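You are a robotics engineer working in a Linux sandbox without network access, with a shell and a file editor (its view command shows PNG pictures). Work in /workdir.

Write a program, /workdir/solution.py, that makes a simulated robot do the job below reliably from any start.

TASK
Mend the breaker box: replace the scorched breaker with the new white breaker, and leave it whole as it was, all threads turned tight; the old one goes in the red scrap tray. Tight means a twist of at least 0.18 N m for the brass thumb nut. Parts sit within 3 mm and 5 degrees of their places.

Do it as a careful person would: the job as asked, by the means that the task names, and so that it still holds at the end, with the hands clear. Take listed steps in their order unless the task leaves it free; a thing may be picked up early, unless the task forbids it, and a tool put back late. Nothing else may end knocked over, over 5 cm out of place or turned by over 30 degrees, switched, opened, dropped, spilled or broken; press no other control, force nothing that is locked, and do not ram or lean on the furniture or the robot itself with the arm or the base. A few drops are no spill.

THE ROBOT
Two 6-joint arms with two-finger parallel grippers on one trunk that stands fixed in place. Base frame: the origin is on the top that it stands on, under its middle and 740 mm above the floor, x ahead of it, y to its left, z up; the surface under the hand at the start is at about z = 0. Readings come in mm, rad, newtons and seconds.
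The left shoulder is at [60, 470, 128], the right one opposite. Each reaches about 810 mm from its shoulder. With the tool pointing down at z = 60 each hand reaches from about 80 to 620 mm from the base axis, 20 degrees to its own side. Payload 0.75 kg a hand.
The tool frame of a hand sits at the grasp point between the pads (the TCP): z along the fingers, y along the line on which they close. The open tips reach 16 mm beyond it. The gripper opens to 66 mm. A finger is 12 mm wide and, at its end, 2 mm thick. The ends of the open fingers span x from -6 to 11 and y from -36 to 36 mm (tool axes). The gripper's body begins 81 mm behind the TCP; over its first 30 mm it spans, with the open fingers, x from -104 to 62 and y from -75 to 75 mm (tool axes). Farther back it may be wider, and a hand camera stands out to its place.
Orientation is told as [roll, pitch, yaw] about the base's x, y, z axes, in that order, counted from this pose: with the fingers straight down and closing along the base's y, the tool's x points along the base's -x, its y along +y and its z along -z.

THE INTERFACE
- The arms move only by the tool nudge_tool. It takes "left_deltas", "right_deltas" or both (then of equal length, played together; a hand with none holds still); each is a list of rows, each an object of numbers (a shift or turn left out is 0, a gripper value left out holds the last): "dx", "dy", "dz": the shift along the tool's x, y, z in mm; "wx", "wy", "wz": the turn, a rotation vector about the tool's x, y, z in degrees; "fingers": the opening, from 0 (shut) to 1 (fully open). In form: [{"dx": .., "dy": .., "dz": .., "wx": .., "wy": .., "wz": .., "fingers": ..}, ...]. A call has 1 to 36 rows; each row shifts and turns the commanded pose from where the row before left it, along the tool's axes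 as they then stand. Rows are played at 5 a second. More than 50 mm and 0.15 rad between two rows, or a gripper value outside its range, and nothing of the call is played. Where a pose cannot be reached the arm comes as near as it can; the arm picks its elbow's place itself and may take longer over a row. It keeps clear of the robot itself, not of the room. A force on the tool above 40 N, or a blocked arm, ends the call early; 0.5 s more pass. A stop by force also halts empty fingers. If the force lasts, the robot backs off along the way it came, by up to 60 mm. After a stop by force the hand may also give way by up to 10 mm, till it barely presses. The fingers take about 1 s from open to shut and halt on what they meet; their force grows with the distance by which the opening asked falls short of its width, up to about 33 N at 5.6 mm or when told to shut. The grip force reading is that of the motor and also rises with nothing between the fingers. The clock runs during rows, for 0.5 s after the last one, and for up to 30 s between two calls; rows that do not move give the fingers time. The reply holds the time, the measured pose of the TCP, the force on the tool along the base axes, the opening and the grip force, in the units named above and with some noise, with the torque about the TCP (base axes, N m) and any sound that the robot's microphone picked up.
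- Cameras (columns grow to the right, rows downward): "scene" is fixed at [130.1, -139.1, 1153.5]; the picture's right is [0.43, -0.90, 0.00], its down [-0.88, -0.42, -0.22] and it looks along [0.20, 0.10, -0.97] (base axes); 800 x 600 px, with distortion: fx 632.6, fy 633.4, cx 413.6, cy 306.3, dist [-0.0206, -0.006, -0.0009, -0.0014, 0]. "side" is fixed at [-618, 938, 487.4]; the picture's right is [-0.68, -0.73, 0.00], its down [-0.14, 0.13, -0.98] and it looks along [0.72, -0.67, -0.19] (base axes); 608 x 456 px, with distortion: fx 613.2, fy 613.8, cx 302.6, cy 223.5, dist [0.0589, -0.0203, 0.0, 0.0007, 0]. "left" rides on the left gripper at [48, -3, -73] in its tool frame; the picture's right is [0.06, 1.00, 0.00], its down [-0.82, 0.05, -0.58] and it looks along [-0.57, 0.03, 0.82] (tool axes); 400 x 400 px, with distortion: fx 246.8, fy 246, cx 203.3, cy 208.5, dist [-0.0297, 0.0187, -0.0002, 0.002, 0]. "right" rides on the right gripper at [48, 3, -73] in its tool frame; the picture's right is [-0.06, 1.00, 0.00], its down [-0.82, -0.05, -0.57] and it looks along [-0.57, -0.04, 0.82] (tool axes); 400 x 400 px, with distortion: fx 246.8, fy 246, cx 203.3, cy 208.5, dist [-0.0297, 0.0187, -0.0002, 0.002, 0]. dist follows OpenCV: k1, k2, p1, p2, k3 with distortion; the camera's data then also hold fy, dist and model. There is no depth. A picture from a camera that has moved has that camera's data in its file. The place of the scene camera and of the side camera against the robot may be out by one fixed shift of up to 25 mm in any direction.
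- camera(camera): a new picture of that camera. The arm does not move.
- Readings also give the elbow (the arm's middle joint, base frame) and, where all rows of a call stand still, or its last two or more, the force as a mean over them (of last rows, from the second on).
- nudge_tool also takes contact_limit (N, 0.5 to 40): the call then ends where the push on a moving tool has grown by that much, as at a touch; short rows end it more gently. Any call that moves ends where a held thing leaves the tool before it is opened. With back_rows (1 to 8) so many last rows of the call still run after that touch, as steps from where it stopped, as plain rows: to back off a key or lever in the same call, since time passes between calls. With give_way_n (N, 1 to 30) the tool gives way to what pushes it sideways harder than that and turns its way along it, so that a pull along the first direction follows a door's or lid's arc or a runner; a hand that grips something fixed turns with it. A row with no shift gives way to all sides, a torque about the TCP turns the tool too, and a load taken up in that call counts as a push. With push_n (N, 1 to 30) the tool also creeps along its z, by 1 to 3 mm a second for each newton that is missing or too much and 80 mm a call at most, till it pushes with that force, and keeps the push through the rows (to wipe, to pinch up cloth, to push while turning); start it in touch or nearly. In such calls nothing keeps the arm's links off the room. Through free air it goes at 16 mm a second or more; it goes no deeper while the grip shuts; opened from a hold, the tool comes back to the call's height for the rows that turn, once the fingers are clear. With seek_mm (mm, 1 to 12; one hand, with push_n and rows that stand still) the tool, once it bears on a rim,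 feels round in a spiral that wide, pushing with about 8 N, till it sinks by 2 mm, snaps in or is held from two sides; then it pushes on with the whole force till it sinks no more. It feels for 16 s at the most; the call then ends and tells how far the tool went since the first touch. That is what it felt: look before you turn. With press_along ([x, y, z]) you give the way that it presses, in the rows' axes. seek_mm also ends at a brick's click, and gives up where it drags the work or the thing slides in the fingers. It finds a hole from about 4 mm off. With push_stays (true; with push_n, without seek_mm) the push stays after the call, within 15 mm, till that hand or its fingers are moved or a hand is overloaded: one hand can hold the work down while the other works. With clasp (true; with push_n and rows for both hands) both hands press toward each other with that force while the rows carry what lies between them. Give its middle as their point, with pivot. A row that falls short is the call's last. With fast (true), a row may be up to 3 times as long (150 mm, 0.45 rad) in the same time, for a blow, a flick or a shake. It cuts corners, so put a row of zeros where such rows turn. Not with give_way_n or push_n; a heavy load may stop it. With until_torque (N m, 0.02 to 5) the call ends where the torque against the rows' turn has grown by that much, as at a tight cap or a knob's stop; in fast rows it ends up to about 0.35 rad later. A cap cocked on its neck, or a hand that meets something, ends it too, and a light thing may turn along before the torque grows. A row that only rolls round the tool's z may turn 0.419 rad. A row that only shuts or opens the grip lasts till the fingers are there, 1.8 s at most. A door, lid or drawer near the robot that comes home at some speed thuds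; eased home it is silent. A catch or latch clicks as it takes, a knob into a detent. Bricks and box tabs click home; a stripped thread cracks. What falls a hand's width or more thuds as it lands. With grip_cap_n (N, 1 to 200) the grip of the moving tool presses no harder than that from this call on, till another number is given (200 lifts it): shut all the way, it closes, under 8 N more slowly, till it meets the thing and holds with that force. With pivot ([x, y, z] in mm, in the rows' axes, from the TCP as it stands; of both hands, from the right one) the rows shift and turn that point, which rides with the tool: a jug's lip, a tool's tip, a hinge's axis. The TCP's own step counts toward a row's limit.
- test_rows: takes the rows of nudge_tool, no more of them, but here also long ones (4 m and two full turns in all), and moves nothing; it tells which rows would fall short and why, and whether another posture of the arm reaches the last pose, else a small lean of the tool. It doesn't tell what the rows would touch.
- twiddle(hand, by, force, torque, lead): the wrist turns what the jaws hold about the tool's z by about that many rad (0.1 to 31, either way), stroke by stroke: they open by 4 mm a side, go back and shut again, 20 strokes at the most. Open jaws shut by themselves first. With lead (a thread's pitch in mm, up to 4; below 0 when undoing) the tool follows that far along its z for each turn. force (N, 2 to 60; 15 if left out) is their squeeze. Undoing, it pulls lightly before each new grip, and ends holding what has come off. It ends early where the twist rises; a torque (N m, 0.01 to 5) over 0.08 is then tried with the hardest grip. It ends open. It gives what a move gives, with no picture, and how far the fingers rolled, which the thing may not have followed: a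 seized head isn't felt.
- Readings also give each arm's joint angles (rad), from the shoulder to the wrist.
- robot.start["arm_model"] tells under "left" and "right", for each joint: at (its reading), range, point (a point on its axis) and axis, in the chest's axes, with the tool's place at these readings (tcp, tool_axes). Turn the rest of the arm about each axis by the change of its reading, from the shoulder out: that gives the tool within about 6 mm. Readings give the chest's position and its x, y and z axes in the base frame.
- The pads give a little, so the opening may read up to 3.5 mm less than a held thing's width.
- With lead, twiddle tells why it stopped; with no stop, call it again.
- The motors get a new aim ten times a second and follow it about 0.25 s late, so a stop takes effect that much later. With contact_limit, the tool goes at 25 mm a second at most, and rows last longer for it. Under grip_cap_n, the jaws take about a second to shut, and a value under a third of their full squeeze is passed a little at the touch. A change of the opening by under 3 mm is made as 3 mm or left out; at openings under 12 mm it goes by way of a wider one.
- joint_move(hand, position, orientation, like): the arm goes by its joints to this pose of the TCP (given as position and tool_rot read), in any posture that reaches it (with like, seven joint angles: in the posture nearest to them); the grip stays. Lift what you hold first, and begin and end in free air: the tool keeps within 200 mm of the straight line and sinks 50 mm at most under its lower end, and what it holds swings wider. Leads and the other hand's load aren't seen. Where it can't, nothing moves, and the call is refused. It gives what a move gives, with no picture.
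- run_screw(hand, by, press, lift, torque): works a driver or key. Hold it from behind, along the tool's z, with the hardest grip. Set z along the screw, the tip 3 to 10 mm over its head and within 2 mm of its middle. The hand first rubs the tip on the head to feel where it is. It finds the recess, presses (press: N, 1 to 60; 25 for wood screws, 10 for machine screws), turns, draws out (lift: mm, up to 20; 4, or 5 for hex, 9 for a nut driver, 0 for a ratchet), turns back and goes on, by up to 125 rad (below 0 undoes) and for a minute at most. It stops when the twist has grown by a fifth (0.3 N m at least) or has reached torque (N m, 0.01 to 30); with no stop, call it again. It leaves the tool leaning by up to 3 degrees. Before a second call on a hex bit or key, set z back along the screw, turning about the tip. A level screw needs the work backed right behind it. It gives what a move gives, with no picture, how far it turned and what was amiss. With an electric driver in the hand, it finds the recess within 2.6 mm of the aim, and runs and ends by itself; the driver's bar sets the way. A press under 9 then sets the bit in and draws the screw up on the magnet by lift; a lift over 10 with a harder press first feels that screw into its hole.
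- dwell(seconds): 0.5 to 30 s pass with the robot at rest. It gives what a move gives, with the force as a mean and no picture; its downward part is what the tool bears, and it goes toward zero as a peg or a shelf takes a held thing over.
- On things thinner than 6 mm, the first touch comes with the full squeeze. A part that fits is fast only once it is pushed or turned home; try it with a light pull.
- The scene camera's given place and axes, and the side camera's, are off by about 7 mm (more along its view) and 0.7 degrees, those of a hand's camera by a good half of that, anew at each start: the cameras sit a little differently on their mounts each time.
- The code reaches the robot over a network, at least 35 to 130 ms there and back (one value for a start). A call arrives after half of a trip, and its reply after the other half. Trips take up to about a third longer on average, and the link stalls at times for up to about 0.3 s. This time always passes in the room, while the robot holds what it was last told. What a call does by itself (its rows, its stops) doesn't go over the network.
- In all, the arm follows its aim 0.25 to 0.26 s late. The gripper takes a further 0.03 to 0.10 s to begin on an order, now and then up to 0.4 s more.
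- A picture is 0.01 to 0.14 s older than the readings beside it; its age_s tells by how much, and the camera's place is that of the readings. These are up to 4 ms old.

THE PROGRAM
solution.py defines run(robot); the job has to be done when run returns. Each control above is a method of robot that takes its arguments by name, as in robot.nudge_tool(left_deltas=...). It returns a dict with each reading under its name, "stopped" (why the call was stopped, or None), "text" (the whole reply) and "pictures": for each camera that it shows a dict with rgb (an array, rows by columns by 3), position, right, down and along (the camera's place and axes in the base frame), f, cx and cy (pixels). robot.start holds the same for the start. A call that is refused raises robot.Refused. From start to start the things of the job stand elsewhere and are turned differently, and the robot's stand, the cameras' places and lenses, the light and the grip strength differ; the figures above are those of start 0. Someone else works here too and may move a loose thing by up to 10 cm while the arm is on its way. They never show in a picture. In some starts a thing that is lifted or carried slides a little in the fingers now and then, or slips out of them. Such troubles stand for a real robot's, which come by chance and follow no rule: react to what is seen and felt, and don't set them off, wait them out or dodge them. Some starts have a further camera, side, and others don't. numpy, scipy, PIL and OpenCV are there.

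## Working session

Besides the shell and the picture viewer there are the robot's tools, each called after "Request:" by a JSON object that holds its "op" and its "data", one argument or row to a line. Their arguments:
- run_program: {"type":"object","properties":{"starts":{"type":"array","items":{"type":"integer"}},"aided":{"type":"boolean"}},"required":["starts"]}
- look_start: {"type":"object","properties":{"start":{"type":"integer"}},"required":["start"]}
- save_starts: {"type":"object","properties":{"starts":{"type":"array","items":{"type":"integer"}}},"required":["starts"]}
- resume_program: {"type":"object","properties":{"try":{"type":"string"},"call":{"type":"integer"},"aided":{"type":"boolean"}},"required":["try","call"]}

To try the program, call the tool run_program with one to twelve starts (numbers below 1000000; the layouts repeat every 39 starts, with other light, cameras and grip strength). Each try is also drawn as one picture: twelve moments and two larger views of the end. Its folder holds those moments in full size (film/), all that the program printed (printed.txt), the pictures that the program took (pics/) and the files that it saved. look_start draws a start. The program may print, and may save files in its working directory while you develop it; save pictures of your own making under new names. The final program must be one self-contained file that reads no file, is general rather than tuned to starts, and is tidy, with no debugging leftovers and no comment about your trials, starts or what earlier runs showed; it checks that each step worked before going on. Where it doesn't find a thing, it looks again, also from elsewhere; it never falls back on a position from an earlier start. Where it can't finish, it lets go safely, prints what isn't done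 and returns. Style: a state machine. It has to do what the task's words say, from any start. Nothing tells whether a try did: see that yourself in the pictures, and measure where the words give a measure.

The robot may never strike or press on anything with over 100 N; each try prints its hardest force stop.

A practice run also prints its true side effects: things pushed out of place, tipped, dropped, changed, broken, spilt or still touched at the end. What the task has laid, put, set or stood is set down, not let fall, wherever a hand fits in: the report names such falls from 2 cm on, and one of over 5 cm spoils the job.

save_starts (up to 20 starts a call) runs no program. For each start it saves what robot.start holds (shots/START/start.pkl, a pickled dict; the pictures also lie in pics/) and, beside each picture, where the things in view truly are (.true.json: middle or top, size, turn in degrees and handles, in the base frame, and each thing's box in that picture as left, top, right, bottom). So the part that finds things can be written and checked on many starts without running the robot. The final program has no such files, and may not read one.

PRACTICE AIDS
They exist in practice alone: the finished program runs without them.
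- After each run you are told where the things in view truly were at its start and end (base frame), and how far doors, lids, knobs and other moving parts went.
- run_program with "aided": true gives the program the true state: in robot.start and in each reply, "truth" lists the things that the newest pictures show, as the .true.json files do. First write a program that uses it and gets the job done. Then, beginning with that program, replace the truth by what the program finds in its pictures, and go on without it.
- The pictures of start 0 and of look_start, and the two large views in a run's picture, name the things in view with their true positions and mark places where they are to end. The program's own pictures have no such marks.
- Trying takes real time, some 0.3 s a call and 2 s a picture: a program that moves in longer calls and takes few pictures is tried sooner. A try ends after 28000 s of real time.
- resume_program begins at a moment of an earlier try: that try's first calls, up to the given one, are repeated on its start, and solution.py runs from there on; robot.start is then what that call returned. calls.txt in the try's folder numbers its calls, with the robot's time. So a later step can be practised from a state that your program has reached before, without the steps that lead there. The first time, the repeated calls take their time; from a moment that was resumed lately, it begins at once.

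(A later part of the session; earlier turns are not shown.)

```bash
cd /workdir; cat dev/head.py dev/geom.py dev/parts.py
```

```text
"""Replace the scorched breaker in the breaker box.

The thumb nuts, the cover and the busbar come off and are parked, the scorched breaker goes into the scrap tray, and
the box is built up again round the new breaker.  The arms are soft, so every close move is corrected by the hand's
camera, which fits edge models of the parts to its pictures.  The state machine is the class Job at the end.
"""
import collections
import functools
import itertools
import math

import cv2
import numpy as np
from scipy.optimize import least_squares
from scipy.spatial.transform import Rotation

# --------------------------------------------------------------------------
# Poses are 4 x 4 matrices in mm.  A twist is [shift, rotation vector].
# --------------------------------------------------------------------------
TOOL_DOWN = np.diag([-1.0, 1.0, -1.0])
inv = np.linalg.inv


def pose(place=(0, 0, 0), axes=None):
    T = np.eye(4)
    T[:3, 3] = place
    if axes is not None:
        T[:3, :3] = axes
    return T


def turn(vector):
    return Rotation.from_rotvec(vector).as_matrix()


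def turn_vector(axes):
    return Rotation.from_matrix(axes).as_rotvec()


def turned(x=0.0, y=0.0, z=0.0):
    """A pure turn, by a rotation vector in degrees."""
    return pose(axes=turn(np.radians((x, y, z))))


def flat(x, y, z, yaw=0.0):
    """Pose of a level thing; yaw in degrees."""
    return pose((x, y, z)) @ turned(z=yaw)


def hand_pose(x, y, z, yaw):
    """Tool pose with the fingers down."""
    return flat(x, y, z, yaw) @ pose(axes=TOOL_DOWN)


def apply(T, points):
    return np.asarray(points, float) @ T[:3, :3].T + T[:3, 3]


def from_twist(v):
    return pose(v[:3], turn(v[3:]))


def to_twist(T):
    return np.r_[T[:3, 3], turn_vector(T[:3, :3])]


def raised(T, height):
    return pose((0, 0, height)) @ T


def backed(T, distance):
    """A tool pose drawn back along its fingers."""
    return T @ pose((0, 0, -distance))


def swung(T, point, vector):
    """T turned about a point by a rotation vector, both in the frame that T is given in."""
    return pose(point, turn(vector)) @ pose(-np.asarray(point, float)) @ T


def yaw_of(T):
    return math.degrees(math.atan2(T[1, 0] - T[0, 1], T[0, 0] + T[1, 1]))


def hand_yaw(T):
    return yaw_of(T @ pose(axes=TOOL_DOWN))


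def tilt_of(T):
    return math.degrees(math.acos(np.clip(T[2, 2], -1, 1)))


def hand_tilt(T):
    return 180 - tilt_of(T)


def apart(one, other):
    """Distance and angle in degrees between two poses."""
    twist = to_twist(inv(one) @ other)
    return np.linalg.norm(twist[:3]), math.degrees(np.linalg.norm(twist[3:]))


def wrap(degrees):
    return (degrees + 180) % 360 - 180


def spread(shift, angle):
    """Standard deviations of a twist, from mm and degrees."""
    return np.r_[np.broadcast_to(shift, 3), np.radians(np.broadcast_to(angle, 3))]


def unit(vectors):
    return vectors / np.maximum(np.linalg.norm(vectors, axis=-1, keepdims=True), 1e-9)


def lattice(*ranges):
    return np.array(list(itertools.product(*ranges)), float)


# --------------------------------------------------------------------------
# The things, in mm.  Box frame: origin on the table under the middle of the
# case, x toward the busbar, y along the row of breakers.
# --------------------------------------------------------------------------
GREY, WHITE, CREAM, SLATE = (195, 195, 195), (215, 215, 215), (215, 210, 175), (130, 130, 135)
RED, GREEN, BLUE, BLACK = (200, 55, 55), (55, 125, 60), (45, 80, 160), (50, 50, 50)
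BROWN, WOOD, REDWOOD, BEAM = (95, 70, 45), (95, 55, 30), (135, 75, 50), (205, 170, 120)
BRASS, BORE, STEEL, ORANGE, SCRAP_RED = (190, 143, 50), (85, 65, 25), (165, 165, 165), (190, 90, 34), (150, 47, 42)
GLARE = (250, 160, 80)                                 # orange in full light
BOARD_TOP, BOARD_FRONT, TRAY_FLOOR = 12.0, -125.0, 4.0
GRAZE = 1.5                                            # so far the fingertips may be planned to go into the ground
THREAD_LENGTH = 6.0                                    # of a nut, at 1 mm a turn
PADS, TIPS = np.array([[3, 0, 10.5], [3.5, 0, 16]])    # the middle of the pads and of the fingertips in the tool frame


def breaker(body, mark):
    blocks = [(-40, 40, -17.5, 17.5, 0, 43.8, body), (-22.3, 22.3, -17.5, 17.5, 43.8, 66.2, body),
              (-11.8, -4.1, -15, 15, 66.2, 72.6, mark)]
    stripe = [] if mark == BLACK else [(16.1, 19.9, -16.2, 16.2, 66.2, 66.3, mark)]
    holes_and_screws = [(x, y, 2.6, 43.8, 43.9, paint) for x, paint in ((31.2, BLACK), (-31.2, WHITE)) for y in (-9, 9)]
    return Solid(blocks + stripe, holes_and_screws)


COVER = Solid([(-72, -24, -102, 102, 27, 30, GREY), (50.4, 72, -102, 102, 27, 30, GREY),            # plate
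               (-24, 50.4, 55.5, 102, 27, 30, GREY), (-24, 50.4, -102, -55.5, 27, 30, GREY),
               (-72, -70.5, -102, 102, 0, 27, GREY), (70.5, 72, -102, 102, 0, 27, GREY),            # skirt
               (-70.5, 70.5, 100.5, 102, 0, 27, GREY), (-70.5, 70.5, -102, -100.5, 0, 27, GREY),
               (24.4, 50.4, -59.2, 59.2, 43.2, 45.2, GREY), (48.4, 50.4, -59.2, 59.2, 30, 43.2, GREY),    # hood
               (24.4, 48.4, 57.2, 59.2, 30, 43.2, GREY), (24.4, 48.4, -59.2, -57.2, 30, 43.2, GREY),
               (-54.3, -45.4, -24.2, 24.2, 30, 48, GREY)],                                          # rounded handle
              sharp=lambda x, y, z: abs(x + 50) > 5 or abs(y) > 25 or z > 47.9 and abs(y) > 24)
NUT = Solid(drums=[(0, 0, 12.5, 6, 16, BRASS), (0, 0, 6, 0, 6, BRASS), (0, 0, 2.9, -0.05, 16.05, BORE)])
BUSBAR = Solid([(-5.8, 6.8, -53, 53, 7.9, 12.9, ORANGE), (-1, 6.2, -19.7, 19.7, 12.9, 27.3, ORANGE)],
               [(0, y, 1.2, 0, 7.9, ORANGE) for y in (-45, -27, -9, 9, 27, 45)],
               sharp=lambda x, y, z: z > 8 or abs(x) > 2 or abs(y) > 50, creases=False)
CASE = Solid([(61.5, 69.8, -99.7, 99.7, 12, 41.6, REDWOOD), (-69.8, -61.5, -99.7, 99.7, 12, 41.6, REDWOOD),
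              (-61.5, 61.5, 91.2, 99.7, 12, 41.6, REDWOOD), (-61.5, 61.5, -99.7, -91.2, 12, 41.6, REDWOOD),
              (-61.5, 61.5, -91.2, 91.2, 12, 19, WOOD),
              (-61, 61, 71.1, 91, 19, 68.6, BEAM), (-61, 61, -91, -71.1, 19, 68.6, BEAM)],
             [(0, y, 2.1, 68.6, 90, STEEL) for y in (-81, 81)])
TRAY = Solid([(-60, 60, -60, 60, 0, TRAY_FLOOR, SCRAP_RED)]
             + [(x, x + 2, -60, 60, 0, 33, SCRAP_RED) for x in (-60, 58)]
             + [(-60, 60, y, y + 2, 0, 33, SCRAP_RED) for y in (-60, 58)]
             + [(x, x + 5, -65, 65, 33, 34.5, SCRAP_RED) for x in (-65, 60)]
             + [(-65, 65, y, y + 5, 33, 34.5, SCRAP_RED) for y in (-65, 60)],
             sharp=lambda x, y, z: z > 34 and max(abs(x), abs(y)) > 64 and min(abs(x), abs(y)) < 52)
BOARD = Solid([(BOARD_FRONT, 205, -400, 400, 0, BOARD_TOP, TEAL)])
CLEATS = Solid([(-81, 81, -26, 26, 12, 22, BEAM), (-26, 26, -111, 111, 12, 22, BEAM)])
BEYOND_BOARD = Solid([(192 + 30 * k, 420, -600, 600, 0, 38 + 42 * k, BLACK) for k in range(5)]
                     + [(-125, 420, 408, 600, 0, 90, BLACK)])
STRANGER = Solid(drums=[(0, 0, 30, 0, 60, BLACK)])
ROBOT_FEET = Solid(drums=[(0, 0, 52, 0, 60, BLACK), (0, 0, 30, 0, 900, BLACK)]
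                   + [(20, y, 110, 0, 200, BLACK) for y in (-470, 470)])

Grip = collections.namedtuple("Grip", "pose width lean fitting")     # pose: the tool's, in the frame of the part


def grips_at(point, yaws, width, most_lean, fitting=True, short=0):
    """Ways to take a part with the pads at a point, or so far short of it; the fitting ones serve to put it into the box."""
    return [Grip(backed(hand_pose(*point, yaw) @ turned(y=lean) @ pose(-PADS), short), width, lean, fitting and abs(lean) <= 12)
            for yaw in yaws for lean in range(-most_lean, most_lean + 1, 4)]


class Thing:
    """Something to be found.  Its lyings are the ways it can rest, the proper one first; it looks alike after a period."""

    def __init__(self, name, solid, colours, lyings=((0, 0),), period=360):
        self.name, self.solid, self.colours, self.period = name, solid, colours, period
        self.is_nut = solid is NUT
        self.corners = np.vstack(solid.hulls)
        low, high = self.corners.min(0), self.corners.max(0)
        self.middle, self.size = (low + high) / 2, high - low
        self.shell = lattice(*(np.linspace(a, b, int((b - a) / 9) + 2) for a, b in zip(low, high)))
        self.lyings = [self.rested(turned(*each)) for each in lyings]
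        self.place = None                              # its pose while it lies about
        self.seat = None                               # its pose in the box frame while it is in the box
        self.last_seen = None                          # its pose when it was lost
        self.done = False

    @property
    def lost(self):
        return self.place is None and self.seat is None

    def lose(self, T):
        self.last_seen, self.place, self.seat, self.done = T, None, None, False

    def rested(self, T):
        """T, shifted to rest on the origin."""
        return pose(-np.r_[apply(T, self.middle)[:2], apply(T, self.corners)[:, 2].min()]) @ T

    def borne(self, view, pixel, lying, relief):
        """Its pose if it lies so, with its middle at this pixel, on what is under the greater part of it."""
        ray, middle = view.rays(pixel)[0], apply(lying, self.middle)
        points = view.eye - middle + ray * ((np.arange(100, -1, -1.0) + middle[2] - view.eye[2]) / ray[2])[:, None]
        body = apply(lying, self.middle + self.size * lattice(*[np.linspace(-0.5, 0.5, 5)] * 3))
        ground = np.percentile(relief.at((points[:, None] + body).reshape(-1, 3)).reshape(len(points), -1), 70, axis=1)
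        return pose(points[np.argmax(points[:, 2] <= ground + 0.01)]) @ lying


class Part(Thing):
    """A part of the box.

    home: its place in the box frame; yaw, lean: those of the hand which takes it from there; entry: the height over
    its home at which it meets the other parts; parking: where it had best wait; catch: if it snaps in, the point on its
    top at which to press it.
    """

    def __init__(self, name, solid, colours, lyings, grips, home, yaw, entry, parking, lean=0, catch=None, period=360):
        super().__init__(name, solid, colours, lyings, period)
        self.grips, self.yaw, self.lean = grips, yaw, lean
        self.entry, self.parking, self.catch = entry, np.r_[parking, 0], catch
        self.margins = (10, 20, 32) if self.is_nut else (10,)     # of bare ground round its parking place
        self.home = self.seat = pose(home)
        self.astray = False                            # it has toppled, or it lies in the way
        self.loosened = False
        self.misses = 0                                # tries at putting it in since it was taken up

    @property
    def height(self):
        """How far over its home it sits."""
        return self.seat[2, 3] - self.home[2, 3]

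    def seat_at(self, T):
        """How it sits if it is seen at this pose in the box frame; None if that is not at its home."""
        off = inv(self.home) @ T
        yaw, height = 0.0 if self.is_nut else yaw_of(off), off[2, 3]
        most_turn, most_height = (10, 11) if self.is_nut else (5, 3)
        if math.hypot(*off[:2, 3]) > 2.5 or max(tilt_of(off), abs(yaw)) > most_turn or abs(height) > most_height:
            return None
        return self.home @ flat(*off[:3, 3], yaw) if self.solid is COVER else raised(self.home, height)

    def alike(self, T):
        """The poses that look the same as T; of a round part, the first has its x level."""
        level = math.degrees(math.atan2(-T[2, 0], T[2, 1]))
        return [T @ turned(z=level + spin) for spin in range(0, 360, 30)] if self.is_nut else [T]

    def lyings_from(self, grasp, most_lean=52):
        """The ways in which a hand that holds the part so can set it down, the most upright first."""
        held = [hand_pose(0, 0, 0, 0) @ turned(y=lean) @ grasp for lean in range(-most_lean, most_lean + 1, 2)]
        points = apply(inv(grasp), hand_points(0))
        for lying in self.lyings:
            up = lying[2, :3]
            ups = [unit(T[2, :3] * (1, 1, 0)) if self.is_nut and abs(up[2]) < 0.5 else up for T in held]
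            misses = [np.cross(T[:3, :3] @ each, (0, 0, 1)) if T[2, :3] @ each > 0.97 else None for T, each in zip(held, ups)]
            for size, index in sorted((np.linalg.norm(miss), k) for k, miss in enumerate(misses) if miss is not None):
                T = self.rested(pose(axes=turn(misses[index] * min(1, 0.07 / (size + 1e-9)))) @ held[index])
                if apply(T, points)[:, 2].min() > -GRAZE:
                    yield T
                    break
        yield self.rested(held[len(held) // 2])

    def efforts(self):
        """For each grip, a measure of how much is left to do before the part can go into the box."""
        return [abs(grip.lean) if grip.fitting else 40 + tilt_of(next(self.lyings_from(inv(grip.pose), 46)))
                for grip in self.grips]


def make_nut(side, sign):
    grips = grips_at((0, 0, 10), (-90 * sign,), 24.5, 12)
    grips += [grip for z in (7.5, 11.5) for grip in grips_at((0, 0, z), (-90 * sign,), 24.5, 180, False)]
    return Part(side + " thumb nut", NUT, (BRASS, WHITE), ((0, 0), (0, 44), (0, 90), (0, 180)), grips,
                home=(0, 81 * sign, 73), yaw=-90 * sign, entry=17, parking=(0, 150 * sign))


def make_breaker(name, body, mark, y=0):
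    grips = grips_at((0, 0, 54.5), (90, -90), 44.5, 92)
    grips += [grip for x in (-22, 22) for grip in grips_at((x, 0, 25), (0, 180), 35.0, 180, False)]
    return Part(name, breaker(body, mark), (body,), ((0, 0), (90, 0), (-90, 0), (0, 90), (0, -90)), grips,
                home=(0, y, 20), yaw=90, entry=72.6, parking=(0, -200), catch=(8, 0, 66.2))


def make_cover():
    return Part("cover", COVER, (GREY,), ((0, 0),), grips_at((-49.85, 0, 40), (90, -90), 9.0, 12),
                home=(0, 0, 43), yaw=90, entry=23, parking=(-213, -145))


def make_busbar():
    grips = grips_at((3, 0, 23), (0,), 39.0, 64) + grips_at((3, 0, 23), (180,), 39.0, 64, False)
    grips += grips_at((3, 0, 22), (0, 180), 39.0, 112, False, short=3.5)
    return Part("busbar", BUSBAR, (ORANGE, GLARE), ((0, 0), (0, 54), (0, -60), (0, 90), (0, -110)), grips,
                home=(31.2, 0, 56), yaw=0, entry=8, parking=(BOARD_FRONT, 40), lean=-4, catch=(2.6, 0, 27.3),
                period=180)


class Relief:
    """The heights of things over the table, spread sideways by a margin."""
    CELL, CORNER, SHAPE = 2.0, np.array([-200.0, -720.0]), (480, 720)

    def __init__(self, placed, margin=0.0):
        self.heights = np.zeros(self.SHAPE, np.float32)
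        for hull in sorted(Group(placed).hulls, key=lambda hull: hull[:, 2].max()):
            cv2.fillConvexPoly(self.heights, cv2.convexHull(self.cells(hull)[:, ::-1].copy()), float(hull[:, 2].max()))
        width = 2 * round(margin / self.CELL) + 1
        self.heights = cv2.dilate(self.heights, cv2.getStructuringElement(cv2.MORPH_ELLIPSE, (width, width)))

    def cells(self, points):
        return np.round((points[:, :2] - self.CORNER) / self.CELL).astype(np.int32)

    def at(self, points):
        return self.heights[tuple(np.clip(self.cells(points), 0, np.subtract(self.SHAPE, 1)).T)]

    def is_level(self, points, margin):
        """Whether the ground under these points and round them is bare and of one height."""
        heights = self.at((points[:, None] + lattice(*[(-margin, 0, margin)] * 2, (0,))).reshape(-1, 3))
        return heights.min() == heights.max() <= BOARD_TOP

    def room(self, points):
        """How far these points could go down."""
        return (points[:, 2] - self.at(points)).min()


class Bench:
    """What is known of the things on the table."""
    LYING_DOUBT = spread((10, 10, 4), (5, 5, 8))
    NUT_DOUBT = spread((10, 10, 4), (1.3, 1.3, 8))

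    def __init__(self):
        self.nuts = [make_nut("left", 1), make_nut("right", -1)]
        self.cover, self.busbar = make_cover(), make_busbar()
        self.old, self.new = make_breaker("scorched breaker", BROWN, BLACK), make_breaker("new breaker", WHITE, BLUE)
        self.neighbours = [make_breaker("main switch", SLATE, RED, 36), make_breaker("lighting breaker", CREAM, GREEN, -36)]
        self.parts = [*self.nuts, self.cover, self.busbar, self.old, self.new, *self.neighbours]
        self.new.seat = None
        for part in self.neighbours:
            part.done = True
        self.tray = Thing("scrap tray", TRAY, (SCRAP_RED,), period=90)
        self.case = Thing("breaker box", self.assembly(), (GREY,))
        self.case.lyings = [raised(pose(), -BOARD_TOP)]
        self.strangers = []                            # (solid, pose) of unknown things that were felt in the way

    @property
    def box(self):
        return self.case.place

    def pose_of(self, thing):
        return thing.place if thing.seat is None else self.box @ thing.seat

    def due(self):
        """The part that the job asks for next, or None."""
        if self.old.seat is not None:
            return next(part for part in self.parts if part.seat is not None)
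        order = (self.old, *self.neighbours, self.new, self.busbar, self.cover, *self.nuts[::-1])
        return next((part for part in order if not part.done), None)

    def open_catches(self):
        """How many catches are yet to be shut, once the scorched breaker is out."""
        return sum(not part.done for part in (self.busbar, self.new, *self.neighbours))

    def note(self, thing, T):
        """Take down where a thing is: in the tray, lying about, or at its home, where a catch needs a press at most."""
        if thing is self.tray:
            thing.place = flat(*T[:2, 3], Relief([(BOARD, self.box)]).at(T[None, :3, 3])[0], yaw_of(T))
        else:
            thing.seat = thing.seat_at(inv(self.box) @ T)
            thing.place = T if thing.seat is None else None
            thing.done = thing.seat is not None and thing.catch is not None and self.old.seat is None
            resting = apply(T, thing.corners)[:, 2].min()
            thing.astray = thing.seat is None and (tilt_of(T) > 25 or resting > BOARD_TOP + 14)
        if self.old.place is not None and self.tray.place is not None:
            inside = apply(inv(self.tray.place) @ self.old.place, self.old.corners)
            self.old.done = np.abs(inside[:, :2]).max() < 66 and inside[:, 2].min() < TRAY_FLOOR + 10
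            self.old.astray &= not self.old.done

    def assembly(self, without=None):
        return Group([(CASE, pose())] + [(p.solid, p.seat) for p in self.parts if p.seat is not None and p is not without])

    def loose(self, without=None):
        return [(t.solid, t.place) for t in (self.tray, *self.parts) if t.place is not None and t is not without]

    def scene(self, without=None):
        """All that is known to be in sight, as (solid, pose)."""
        if self.box is None:
            return [(BOARD, pose((320, 0, 0)))]
        return [(BOARD, self.box), (self.assembly(without), self.box)] + self.loose(without)

    def relief(self, margin=0.0, without=None):
        fixed = [] if self.box is None else [(CLEATS, self.box), (BEYOND_BOARD, self.box), (ROBOT_FEET, pose())]
        return Relief(self.scene(without) + fixed + self.strangers, margin)

    def free_spots(self, wish):
        """Points on the table or the board, each with turns to try, the nearest to a wish first."""
        points = lattice(range(60, 501, 10), range(-400, 401, 10), (0,))
        points[:, 2] = self.relief().at(points)
        points, turns = points[points[:, 2] <= BOARD_TOP], np.arange(-180, 180, 30)
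        cost = np.linalg.norm(points - wish, axis=1)[:, None] + np.abs(turns)
        return ((points[k // len(turns)], turns[k % len(turns)]) for k in cost.argsort(None))

    def patches(self, view, thing, others):
        """Pixels at which a patch of the thing's colour and size shows that is no known thing, the likeliest first."""
        known, found = Group(others), []
        level = BOARD_TOP + thing.size[2] / 2
        scale = view.focal[0] / (view.eye[2] - level) * 0.85
        blur = max(1.5, 0.22 * thing.size.max() * scale)
        for rank, colour in enumerate(thing.colours):
            alike = [hull for hull, paint in zip(known.hulls, known.colours) if tinted(chroma(paint), colour, 0.05)]
            mask = view.shows(colour) & (view.free > 0) & ~view.shadow(alike, 2 + round(3 * scale))
            mask = cv2.morphologyEx(mask.astype(np.float32), cv2.MORPH_OPEN, np.ones((2 + round(2 * scale),) * 2))
            density = cv2.GaussianBlur(mask, (0, 0), blur) - 0.7 * cv2.GaussianBlur(mask, (0, 0), 2.5 * blur)
            peaks = (density == cv2.dilate(density, np.ones((int(2 * blur) + 3,) * 2))) & (density > 0.04)
            for row, column in np.argwhere(peaks):
                ray = view.rays((column, row))[0]
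                x, y, _ = view.eye + ray * (level - view.eye[2]) / min(ray[2], -1e-3)
                if -0.4 * thing.size.max() < x < 535 and abs(y) < 500 and math.hypot(x, y) > 80:
                    found.append((rank - density[row, column], (column, row)))
        return [pixel for _, pixel in sorted(found)]

    def detect_fallen(self, view, thing, others, relief):
        """The best fit of a part that has sunk straight down from where it was lost, onto what is below."""
        last, middle = thing.last_seen, apply(thing.last_seen, thing.middle)
        guesses = [swung(last, middle, np.radians(each)) for each in lattice(*[range(-30, 31, 15)] * 2, (-12, 0, 12))]
        guesses = [raised(T, -relief.room(apply(T, thing.solid.points))) for T in guesses]
        pivot = pose(apply(guesses[len(guesses) // 2], thing.middle))
        return align(view, thing.solid, guesses, self.LYING_DOUBT, 30, others, pivot, slack=8, keep=4)

    def detect_at(self, view, thing, pixel, relief):
        """Fits of a thing whose middle shows near a pixel, lying in each of its ways."""
        fits, others, doubt = [], self.scene(thing), self.NUT_DOUBT if thing.is_nut else self.LYING_DOUBT
        heading = 0 if thing.last_seen is None else math.degrees(math.atan2(-thing.last_seen[0, 1], thing.last_seen[1, 1]))
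        for lying in thing.lyings:
            round_one = thing.is_nut and abs(lying[2, 2]) > 0.9
            yaws = [0] if round_one else heading + np.arange(-thing.period / 2, thing.period / 2, 12)
            at, reach = pixel, 10 + 0.42 * thing.size.max()
            for _ in range(2):
                guesses = [thing.borne(view, at, turned(z=yaw) @ lying, relief) for yaw in yaws]
                fits.append(align(view, thing.solid, guesses, doubt, reach, others, guesses[0] @ inv(lying), 6, 3))
                at, reach = view.project([apply(fits[-1].pose, thing.middle)])[0], reach / 3
                yaws = yaw_of(fits[-1].pose @ inv(lying)) + np.array((-4, 0, 4))
        return fits

    def detect(self, view, thing):
        """The best fit of a thing anywhere in a view.  The busbar's edges look like the box's, so its colour counts too."""
        others, relief, fits = self.scene(thing), self.relief(without=thing), []
        pixels = self.patches(view, thing, others)[:3]
        if thing in self.parts and thing.last_seen is not None:
            home = self.box @ thing.home
            at_home = track(view, thing.solid, home, spread((1, 1, 4), 1.5), 4, others, drops=(0, -6))
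            if at_home.share > 0.65 and at_home.count > 40 and apart(home, thing.last_seen)[0] < 150:
                return at_home
            fits.append(self.detect_fallen(view, thing, others, relief))
            pixels += [at for at in view.project([apply(thing.last_seen, thing.middle)]) if view.read(view.free, at[None])]
        for pixel in pixels:
            if thing.is_nut or thing is self.busbar or all(merit(found) < 0.6 for found in fits):
                fits += self.detect_at(view, thing, pixel, relief)
        if thing is self.busbar:
            shown = view.shows(ORANGE, 0.05) | view.shows(GLARE, -0.08)
            return max(fits, key=lambda found: merit(found) * overlap(view, thing.solid, found.pose, others, shown), default=NO_FIT)
        return max(fits, key=merit, default=NO_FIT)
```

```bash
cd /workdir; cat dev/job.py | sed -n 1,380p
```

```text
# --------------------------------------------------------------------------
# The job.
# --------------------------------------------------------------------------
FULL_GRIP = 200.0
NUT_OPENING = 34.0
STROKE = 324.0                                         # degrees that the wrist turns a nut at a time
SEATED, TIGHT = 0.17, 0.33                             # N m at the wrist, its friction included
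HAND_DOUBT = spread(3, 1.5)
SLIDE_DOUBT = spread((0.05, 0.05, 3), 0.05)             # of a load, about the pads
GRASP_DOUBT = spread((0.5, 0.3, 3), (1, 0.7, 0.5))
KNOCKED_DOUBT = spread((0.5, 0.3, 3), (1, 4, 0.5))
LEANING_DOUBT = spread((1, 0.3, 3), (0.5, 8, 0.5))
BUSBAR_LEANS = (-14, 14, -28, 28)
STUCK = 11.5                                           # N at the hand; this much begins to lift the whole box
SKID = 4.5                                             # a hand that goes so far sideways as it presses is off its mark
STUD_TIPS = 18.0                                       # a cover that sticks higher stands on the studs
EDGE_GAP = 11.0                                        # the busbar is set on its pins and slid to lean on the board
MOST_MISSES, MOST_TROUBLES, MOST_STEPS = 4, 24, 400

Hold = collections.namedtuple("Hold", "hand grip opening place effort")      # a way to take a part that lies at a place


class Job:
    """The state machine.  Each state is a method that does one step, checks it and returns the next state."""

    def __init__(self, robot):
        self.robot, self.bench = robot, Bench()
        self.hands = {side: Hand(robot, side) for side in ("left", "right")}
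        self.hand, self.part = self.hands["right"], None       # the hand at work, and what it works on
        self.prepared = False
        self.scene_fix = pose()                                # corrects the given place of the scene camera
        self.false_pops = 0                                    # those heard with no part loose, less those not heard
        self.box_missed = 0                                    # close looks in a row that did not show the box
        self.steps, self.troubles = 0, 0

    @property
    def slack_catches(self):
        """How many more catches were heard to open than should be open."""
        return sum(hand.pops - hand.snaps for hand in self.hands.values()) - self.false_pops - self.bench.open_catches()

    def step(self, state):
        self.steps += 1
        try:
            return self.give_up() if self.steps == MOST_STEPS else state()
        except (Trouble, self.robot.Refused) as trouble:
            print("Trouble: %s." % trouble)
            self.troubles += 1
            if state == self.give_up or self.steps >= MOST_STEPS:
                return self.report
            return self.recover if self.troubles < MOST_TROUBLES else self.give_up

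    # ---- states ----

    def choose(self):
        bench, hand = self.bench, self.hand
        if not self.prepared:
            return self.prepare
        if bench.box is None:
            return self.find_box
        if self.box_missed > 1:
            return self.check_box
        if hand.load is not None:
            self.part = hand.load
            if self.part is bench.old and not bench.tray.lost:
                return self.scrap
            tries = MOST_MISSES if abs(math.degrees(hand.slip()[4])) < 10 else 1
            fits = hand.grip.fitting and hand is self.own_hand(self.part) and self.part.misses < tries
            return self.insert if fits and self.part is bench.due() is not bench.old else self.park
        self.part = next((thing for thing in (*bench.parts, bench.tray) if thing.lost), None)
        if self.part is not None:
            return self.search
        self.part = next((part for part in bench.parts if part.astray), None)
        if self.part is not None:
            return self.take
        if self.slack_catches > 0 and bench.old.done:
            return self.fasten
        self.part = bench.due()
        if self.part is None:
            return self.finish
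        if self.part.is_nut and self.part.seat is not None:
            if bench.old.seat is None:
                return self.screw_down
            if not self.part.loosened:
                return self.unscrew
        return self.take

    def prepare(self):
        """Learn where each camera sits on its hand."""
        for hand in self.hands.values():
            self.use(hand)
            side = np.sign(hand.arm.shoulder[1])
            for x, y, z in ((310, 440, 290), (330, 250, 220), (180, 220, 220)):
                hand.travel(hand_pose(x, side * y, z, 0))
                if hand.find_camera():
                    break
            else:
                raise Trouble("the %s camera does not show its fingers" % hand.side)
        self.prepared = True
        return self.choose

    def find_box(self):
        """The hand's camera tells where the box is, the scene camera how it is turned."""
        bench, overview = self.bench, self.overview()
        seen = self.find(bench.case)
        rough = flat(*seen[:2, 3], 0, yaw_of(seen))
        guesses = [rough @ turned(z=yaw) for yaw in (-6, -3, 0, 3, 6)]
        above = align(overview, bench.case.solid, guesses, spread((25, 25, 15), (0.7, 0.7, 4)), 60, [(BOARD, rough)])
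        level = flat(0, 0, 0, yaw_of(above.pose if merit(above) > 0.45 else rough))
        tcp = self.hand.pose[:3, 3]
        middle = tcp + apply(level, seen[:3, :3].T @ (seen[:3, 3] - tcp))
        bench.case.place = pose((*middle[:2], 0)) @ level
        self.hand.correct(bench.box @ inv(seen) @ self.hand.pose)
        if merit(above) > 0.45:
            self.scene_fix = bench.box @ inv(above.pose)
        return self.choose

    def check_box(self):
        """The hand's camera has lost the box: see from above whether it has been moved."""
        bench, overview = self.bench, self.overview()
        guesses = [bench.box @ turned(z=yaw) for yaw in range(-30, 31, 5)]
        found = align(overview, bench.assembly(), guesses, spread((25, 25, 1), (0.3, 0.3, 4)), 120, [(BOARD, bench.box)])
        if merit(found) > 0.45 and max(apart(found.pose, bench.box)) > 5:
            bench.case.place = flat(*found.pose[:2, 3], 0, yaw_of(found.pose))
        self.hand.correct(self.hand.reading)
        self.box_missed = 0
        return self.choose

    def search(self):
        self.bench.note(self.part, self.find(self.part))
        return self.choose

    def unscrew(self):
        nut = self.part
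        self.go_to_nut(nut)
        for _ in range(max(1, math.ceil((THREAD_LENGTH + 0.25 - nut.height) * 360 / STROKE))):
            self.stroke(nut, -STROKE, FULL_GRIP if nut.height < 0.8 else 22)
        self.leave_nut(nut)
        if nut.height < THREAD_LENGTH - 1.2:
            raise Trouble("the %s has not come up" % nut.name)
        nut.loosened = True
        return self.choose

    def take(self):
        bench, part = self.bench, self.part
        hand, grip, opening = self.plan_grip(part)
        planned = bench.pose_of(part)
        self.use(hand)
        hand.travel(backed(planned @ grip.pose, 60))
        hand.open(opening)
        for distance, height in ((60, 12), (26, 4), (0, 1.5)):
            goal = hand.reach(backed(bench.pose_of(part) @ grip.pose, distance))[0]
            hand.move(goal, step=6 + distance / 3)
            view = self.look(wide=distance == 60)
            if part.seat is None:
                self.spot(part, view, needed=distance > 0)
                if max(apart(planned, part.place)) > 20:
                    hand.move(backed(hand.pose, 60 - distance))
                    return self.choose
            if distance < 60:
                hand.settle(hand.reach(backed(bench.pose_of(part) @ grip.pose, distance))[0], 0.8, height)
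        hand.grip, hand.grasp = grip, inv(hand.pose) @ bench.pose_of(part)
        hand.share, hand.jolted, hand.knocked = 0.0, True, False
        hand.shut(FULL_GRIP)
        if not hand.holds():
            raise Trouble("the grip on the %s is not right" % part.name)
        return self.lift

    def lift(self):
        hand, part = self.hand, self.part
        start, seat, place = hand.pose, part.seat, part.place
        hand.load, part.seat, part.place, part.astray, part.misses = part, None, None, False, 0
        if not self.pull(20):
            hand.load, part.seat, part.place, part.loosened = None, seat, place, False
            raise Trouble("the %s does not come up" % part.name)
        if seat is not None:
            hand.move(raised(start, max(part.entry + 10, 40) - (seat[2, 3] - part.home[2, 3])), step=8)
        self.look()
        return self.choose

    def park(self):
        bench, hand, part = self.bench, self.hand, self.part
        spot = self.plan_spot(part)
        hand.travel(spot @ inv(hand.grasp))
        self.look(wide=True)
        try:
            hand.move(hand.reach(raised(spot, 24) @ inv(hand.grasp))[0], step=10, contact_limit=20)
        except Trouble:
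            if hand.holds():
                bench.strangers.append((STRANGER, pose(spot[:3, 3])))
            raise
        self.look()
        self.touch_down(spot)
        leaning = part is bench.busbar and tilt_of(spot) < 40
        if leaning:
            hand.push(2, bench.box[:3, 0], rows=14)
        self.let_go(part, relax=not leaning)
        if leaning or tilt_of(spot) < 25:
            self.confirm(part)
        else:
            part.lose(part.place)                              # it may roll or topple
        return self.choose

    def scrap(self):
        bench, hand, part = self.bench, self.hand, self.part
        hand.travel(self.plan_spot(part) @ inv(hand.grasp) @ pose((35, 0, 0)))
        self.spot(bench.tray, self.look(wide=True))
        bench.note(bench.tray, bench.tray.place)
        spot = self.plan_spot(part)
        hand.move(hand.reach(raised(spot, 45) @ inv(hand.grasp))[0], step=15)
        self.look()
        self.touch_down(spot)
        self.let_go(part)
        self.check_tray()
        return self.choose

    def insert(self):
        hand, part = self.hand, self.part
        part.misses += 1
        self.false_pops += min(self.slack_catches, 0)
        hand.travel(self.over_home(part.entry + 18))
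        self.look(wide=True)
        hand.move(self.over_home(part.entry + 20), step=10)
        for height, across in ((18, 1.2), (10, 0.8), (5, 0.5), (5, 0.5)):
            self.look(needed=True)
            hand.settle(self.over_home(part.entry + height), across, 2.0, across, hand.grasp[:3, 3])
        if self.sink():
            return self.press_home
        if part is not self.bench.cover or self.load_height() < STUD_TIPS:
            hand.push(6, seek_mm=2)
            if self.sink():
                return self.press_home
        hand.move(raised(hand.pose, part.entry + 12 - self.load_height()), step=6, free=False)
        raise Trouble("the %s does not go into its place" % part.name)

    def press_home(self):
        bench, hand, part = self.bench, self.hand, self.part
        caught = part.catch is not None and self.press(-1)
        if part.catch is None:
            hand.push(2 if part.is_nut else 4, rows=12)
        if not caught and not part.is_nut:
            self.look()
            if self.load_height() > (6 if part.catch is None else 2.5):
                raise Trouble("the %s does not go home" % part.name)
        self.let_go(part)
        if part.is_nut:
            part.place, part.seat = None, raised(part.home, THREAD_LENGTH)
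            return self.choose
        hand.move(hand.reach(backed(hand.pose, 25), hand.angles)[0], step=10)
        hand.open(FULL_OPENING)
        if part.catch is None:
            self.confirm(part)
        else:
            part.place, part.seat = None, part.home
            self.measure(part)
            if part.height > 2.5:
                part.lose(bench.pose_of(part))
        if part.seat is None or part.catch is None and part.height > 1.0:
            raise Trouble("the %s is not home" % part.name)
        part.seat, part.done = raised(part.seat, -part.height), True
        return self.choose

    def fasten(self):
        """A catch has opened that should be shut: see that the breakers are in line, and press each part that has one."""
        bench, covered = self.bench, self.bench.cover.seat is not None
        for part in (*bench.neighbours, bench.new, bench.busbar):
            if not part.done or covered and part is bench.busbar:
                continue
            self.use(self.own_hand(part))
            hand, goal = self.hand, bench.pose_of(part) @ hand_pose(*part.catch, 90) @ pose(-TIPS)
            hand.travel(backed(goal, 50))
            hand.open(FULL_OPENING)
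            view = self.look(wide=True, needed=True)
            if not covered and part is not bench.busbar:
                part.place, part.seat = bench.pose_of(part), None
                self.spot(part, view)
                bench.note(part, part.place)
                if part.seat is None:
                    return self.choose
            hand.open(0)
            hand.move(backed(goal, 12), step=8)
            self.look()
            hand.settle(backed(goal, 8), 1.0, 2.5, 1.5, TIPS)
            hand.push(2, rows=10)
            self.press(self.slack_catches - 1)
            hand.move(backed(goal, 30), step=6)
            part.seat = part.home
            if self.slack_catches <= 0:
                return self.choose
        self.false_pops += self.slack_catches
        return self.choose

    def screw_down(self):
        """Whole strokes while the nut is well above the cover, then steps that feel for it."""
        nut = self.part
        self.go_to_nut(nut)
        reckoned = nut.height
        for _ in range(12):
            if nut.height > (2.1 if reckoned > 2.1 else 3.2):
                self.stroke(nut, STROKE, 22)
                reckoned -= STROKE / 360
            else:
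                self.grip_nut(nut, -STROKE / 2, 22)
                if self.turn_until(SEATED, [3, 3, 6] + [10] * 31, 1):
                    return self.tighten
            self.release_nut(nut)
        raise Trouble("the %s does not go down" % nut.name)

    def tighten(self):
        hand, nut = self.hand, self.part
        self.release_nut(nut)
        self.grip_nut(nut, -20, FULL_GRIP, pose((-2.5, 0, 2)))
        tight = self.turn_until(TIGHT, [3] * 15, 2)
        hand.call(hand.relax_rows())
        self.leave_nut(nut)
        if not tight or nut.height > 1.5:
            raise Trouble("the %s is not tight" % nut.name)
        nut.done = True
        return self.choose

    def recover(self):
        """Let go of what is fast, note what was lost, and draw back."""
        hand = self.hand
        hand.call(hand.relax_rows() + [STILL] * 3)
        hand.jolted = hand.knocked = True
        if hand.load is not None and (not hand.holds() or apart(hand.pose, self.over_home(0))[0] < 2.5):
            hand.load.lose(hand.pose @ hand.grasp)
            hand.load = None
        if hand.load is None:
            hand.open(hand.width + 10)
        if hand.pose[2, 3] < CRUISE + 20:
            way_out = backed(hand.pose, 30) if hand.load is None else raised(hand.pose, 30)
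            hand.move(hand.reach(way_out, hand.angles)[0], step=6, free=False)
        return self.choose

    def give_up(self):
        """Set down what is held, at a parking place or else right below, and draw back."""
        hand = self.hand
        if hand.load is not None and hand.holds():
            self.part = hand.load
            try:
                self.park()
            except Trouble:
                for _ in range(3 * (hand.load is not None)):
                    hand.push(3, rows=30)
        hand.open(hand.width + 10)
        self.rest()
        return self.report

    def finish(self):
        """See that the scorched breaker still lies in the tray, and clear the hands."""
        self.check_tray()
        self.rest()
        return self.report if self.bench.old.done else self.choose

    def report(self):
        left = [part.name for part in self.bench.parts if not part.done]
        print("Not done: the %s." % ", the ".join(left) if left else "The breaker box is mended.")
        return None

    # ---- looking ----

    def look(self, wide=False, needed=False):
        """A picture from the hand at work.  It corrects the lie of the load and, if it shows the box, the hand's pose."""
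        bench, hand = self.bench, self.hand
        view = hand.look()
        if hand.load is not None:
            if not hand.holds():
                raise Trouble("the %s has slipped out" % hand.load.name)
            self.follow_load(view)
        if bench.box is not None:
            others = [(BOARD, bench.box), *bench.loose(), *hand.carried]
            found = track(view, bench.assembly(), bench.box, spread(10, 4) if wide else HAND_DOUBT, 45 if wide else 12,
                          others, hand.pose, [(0, 0, yaw) for yaw in (-4, 0, 4)], enough=0.66)
            if found.share > 0.5 and found.count > (60 if needed else 140):
                hand.correct(bench.box @ inv(found.pose) @ hand.pose)
                view.camera, self.box_missed = hand.pose @ hand.mount, 0
            elif needed:
                self.box_missed += 1
                raise Trouble("the box is not seen clearly")
        return view
```

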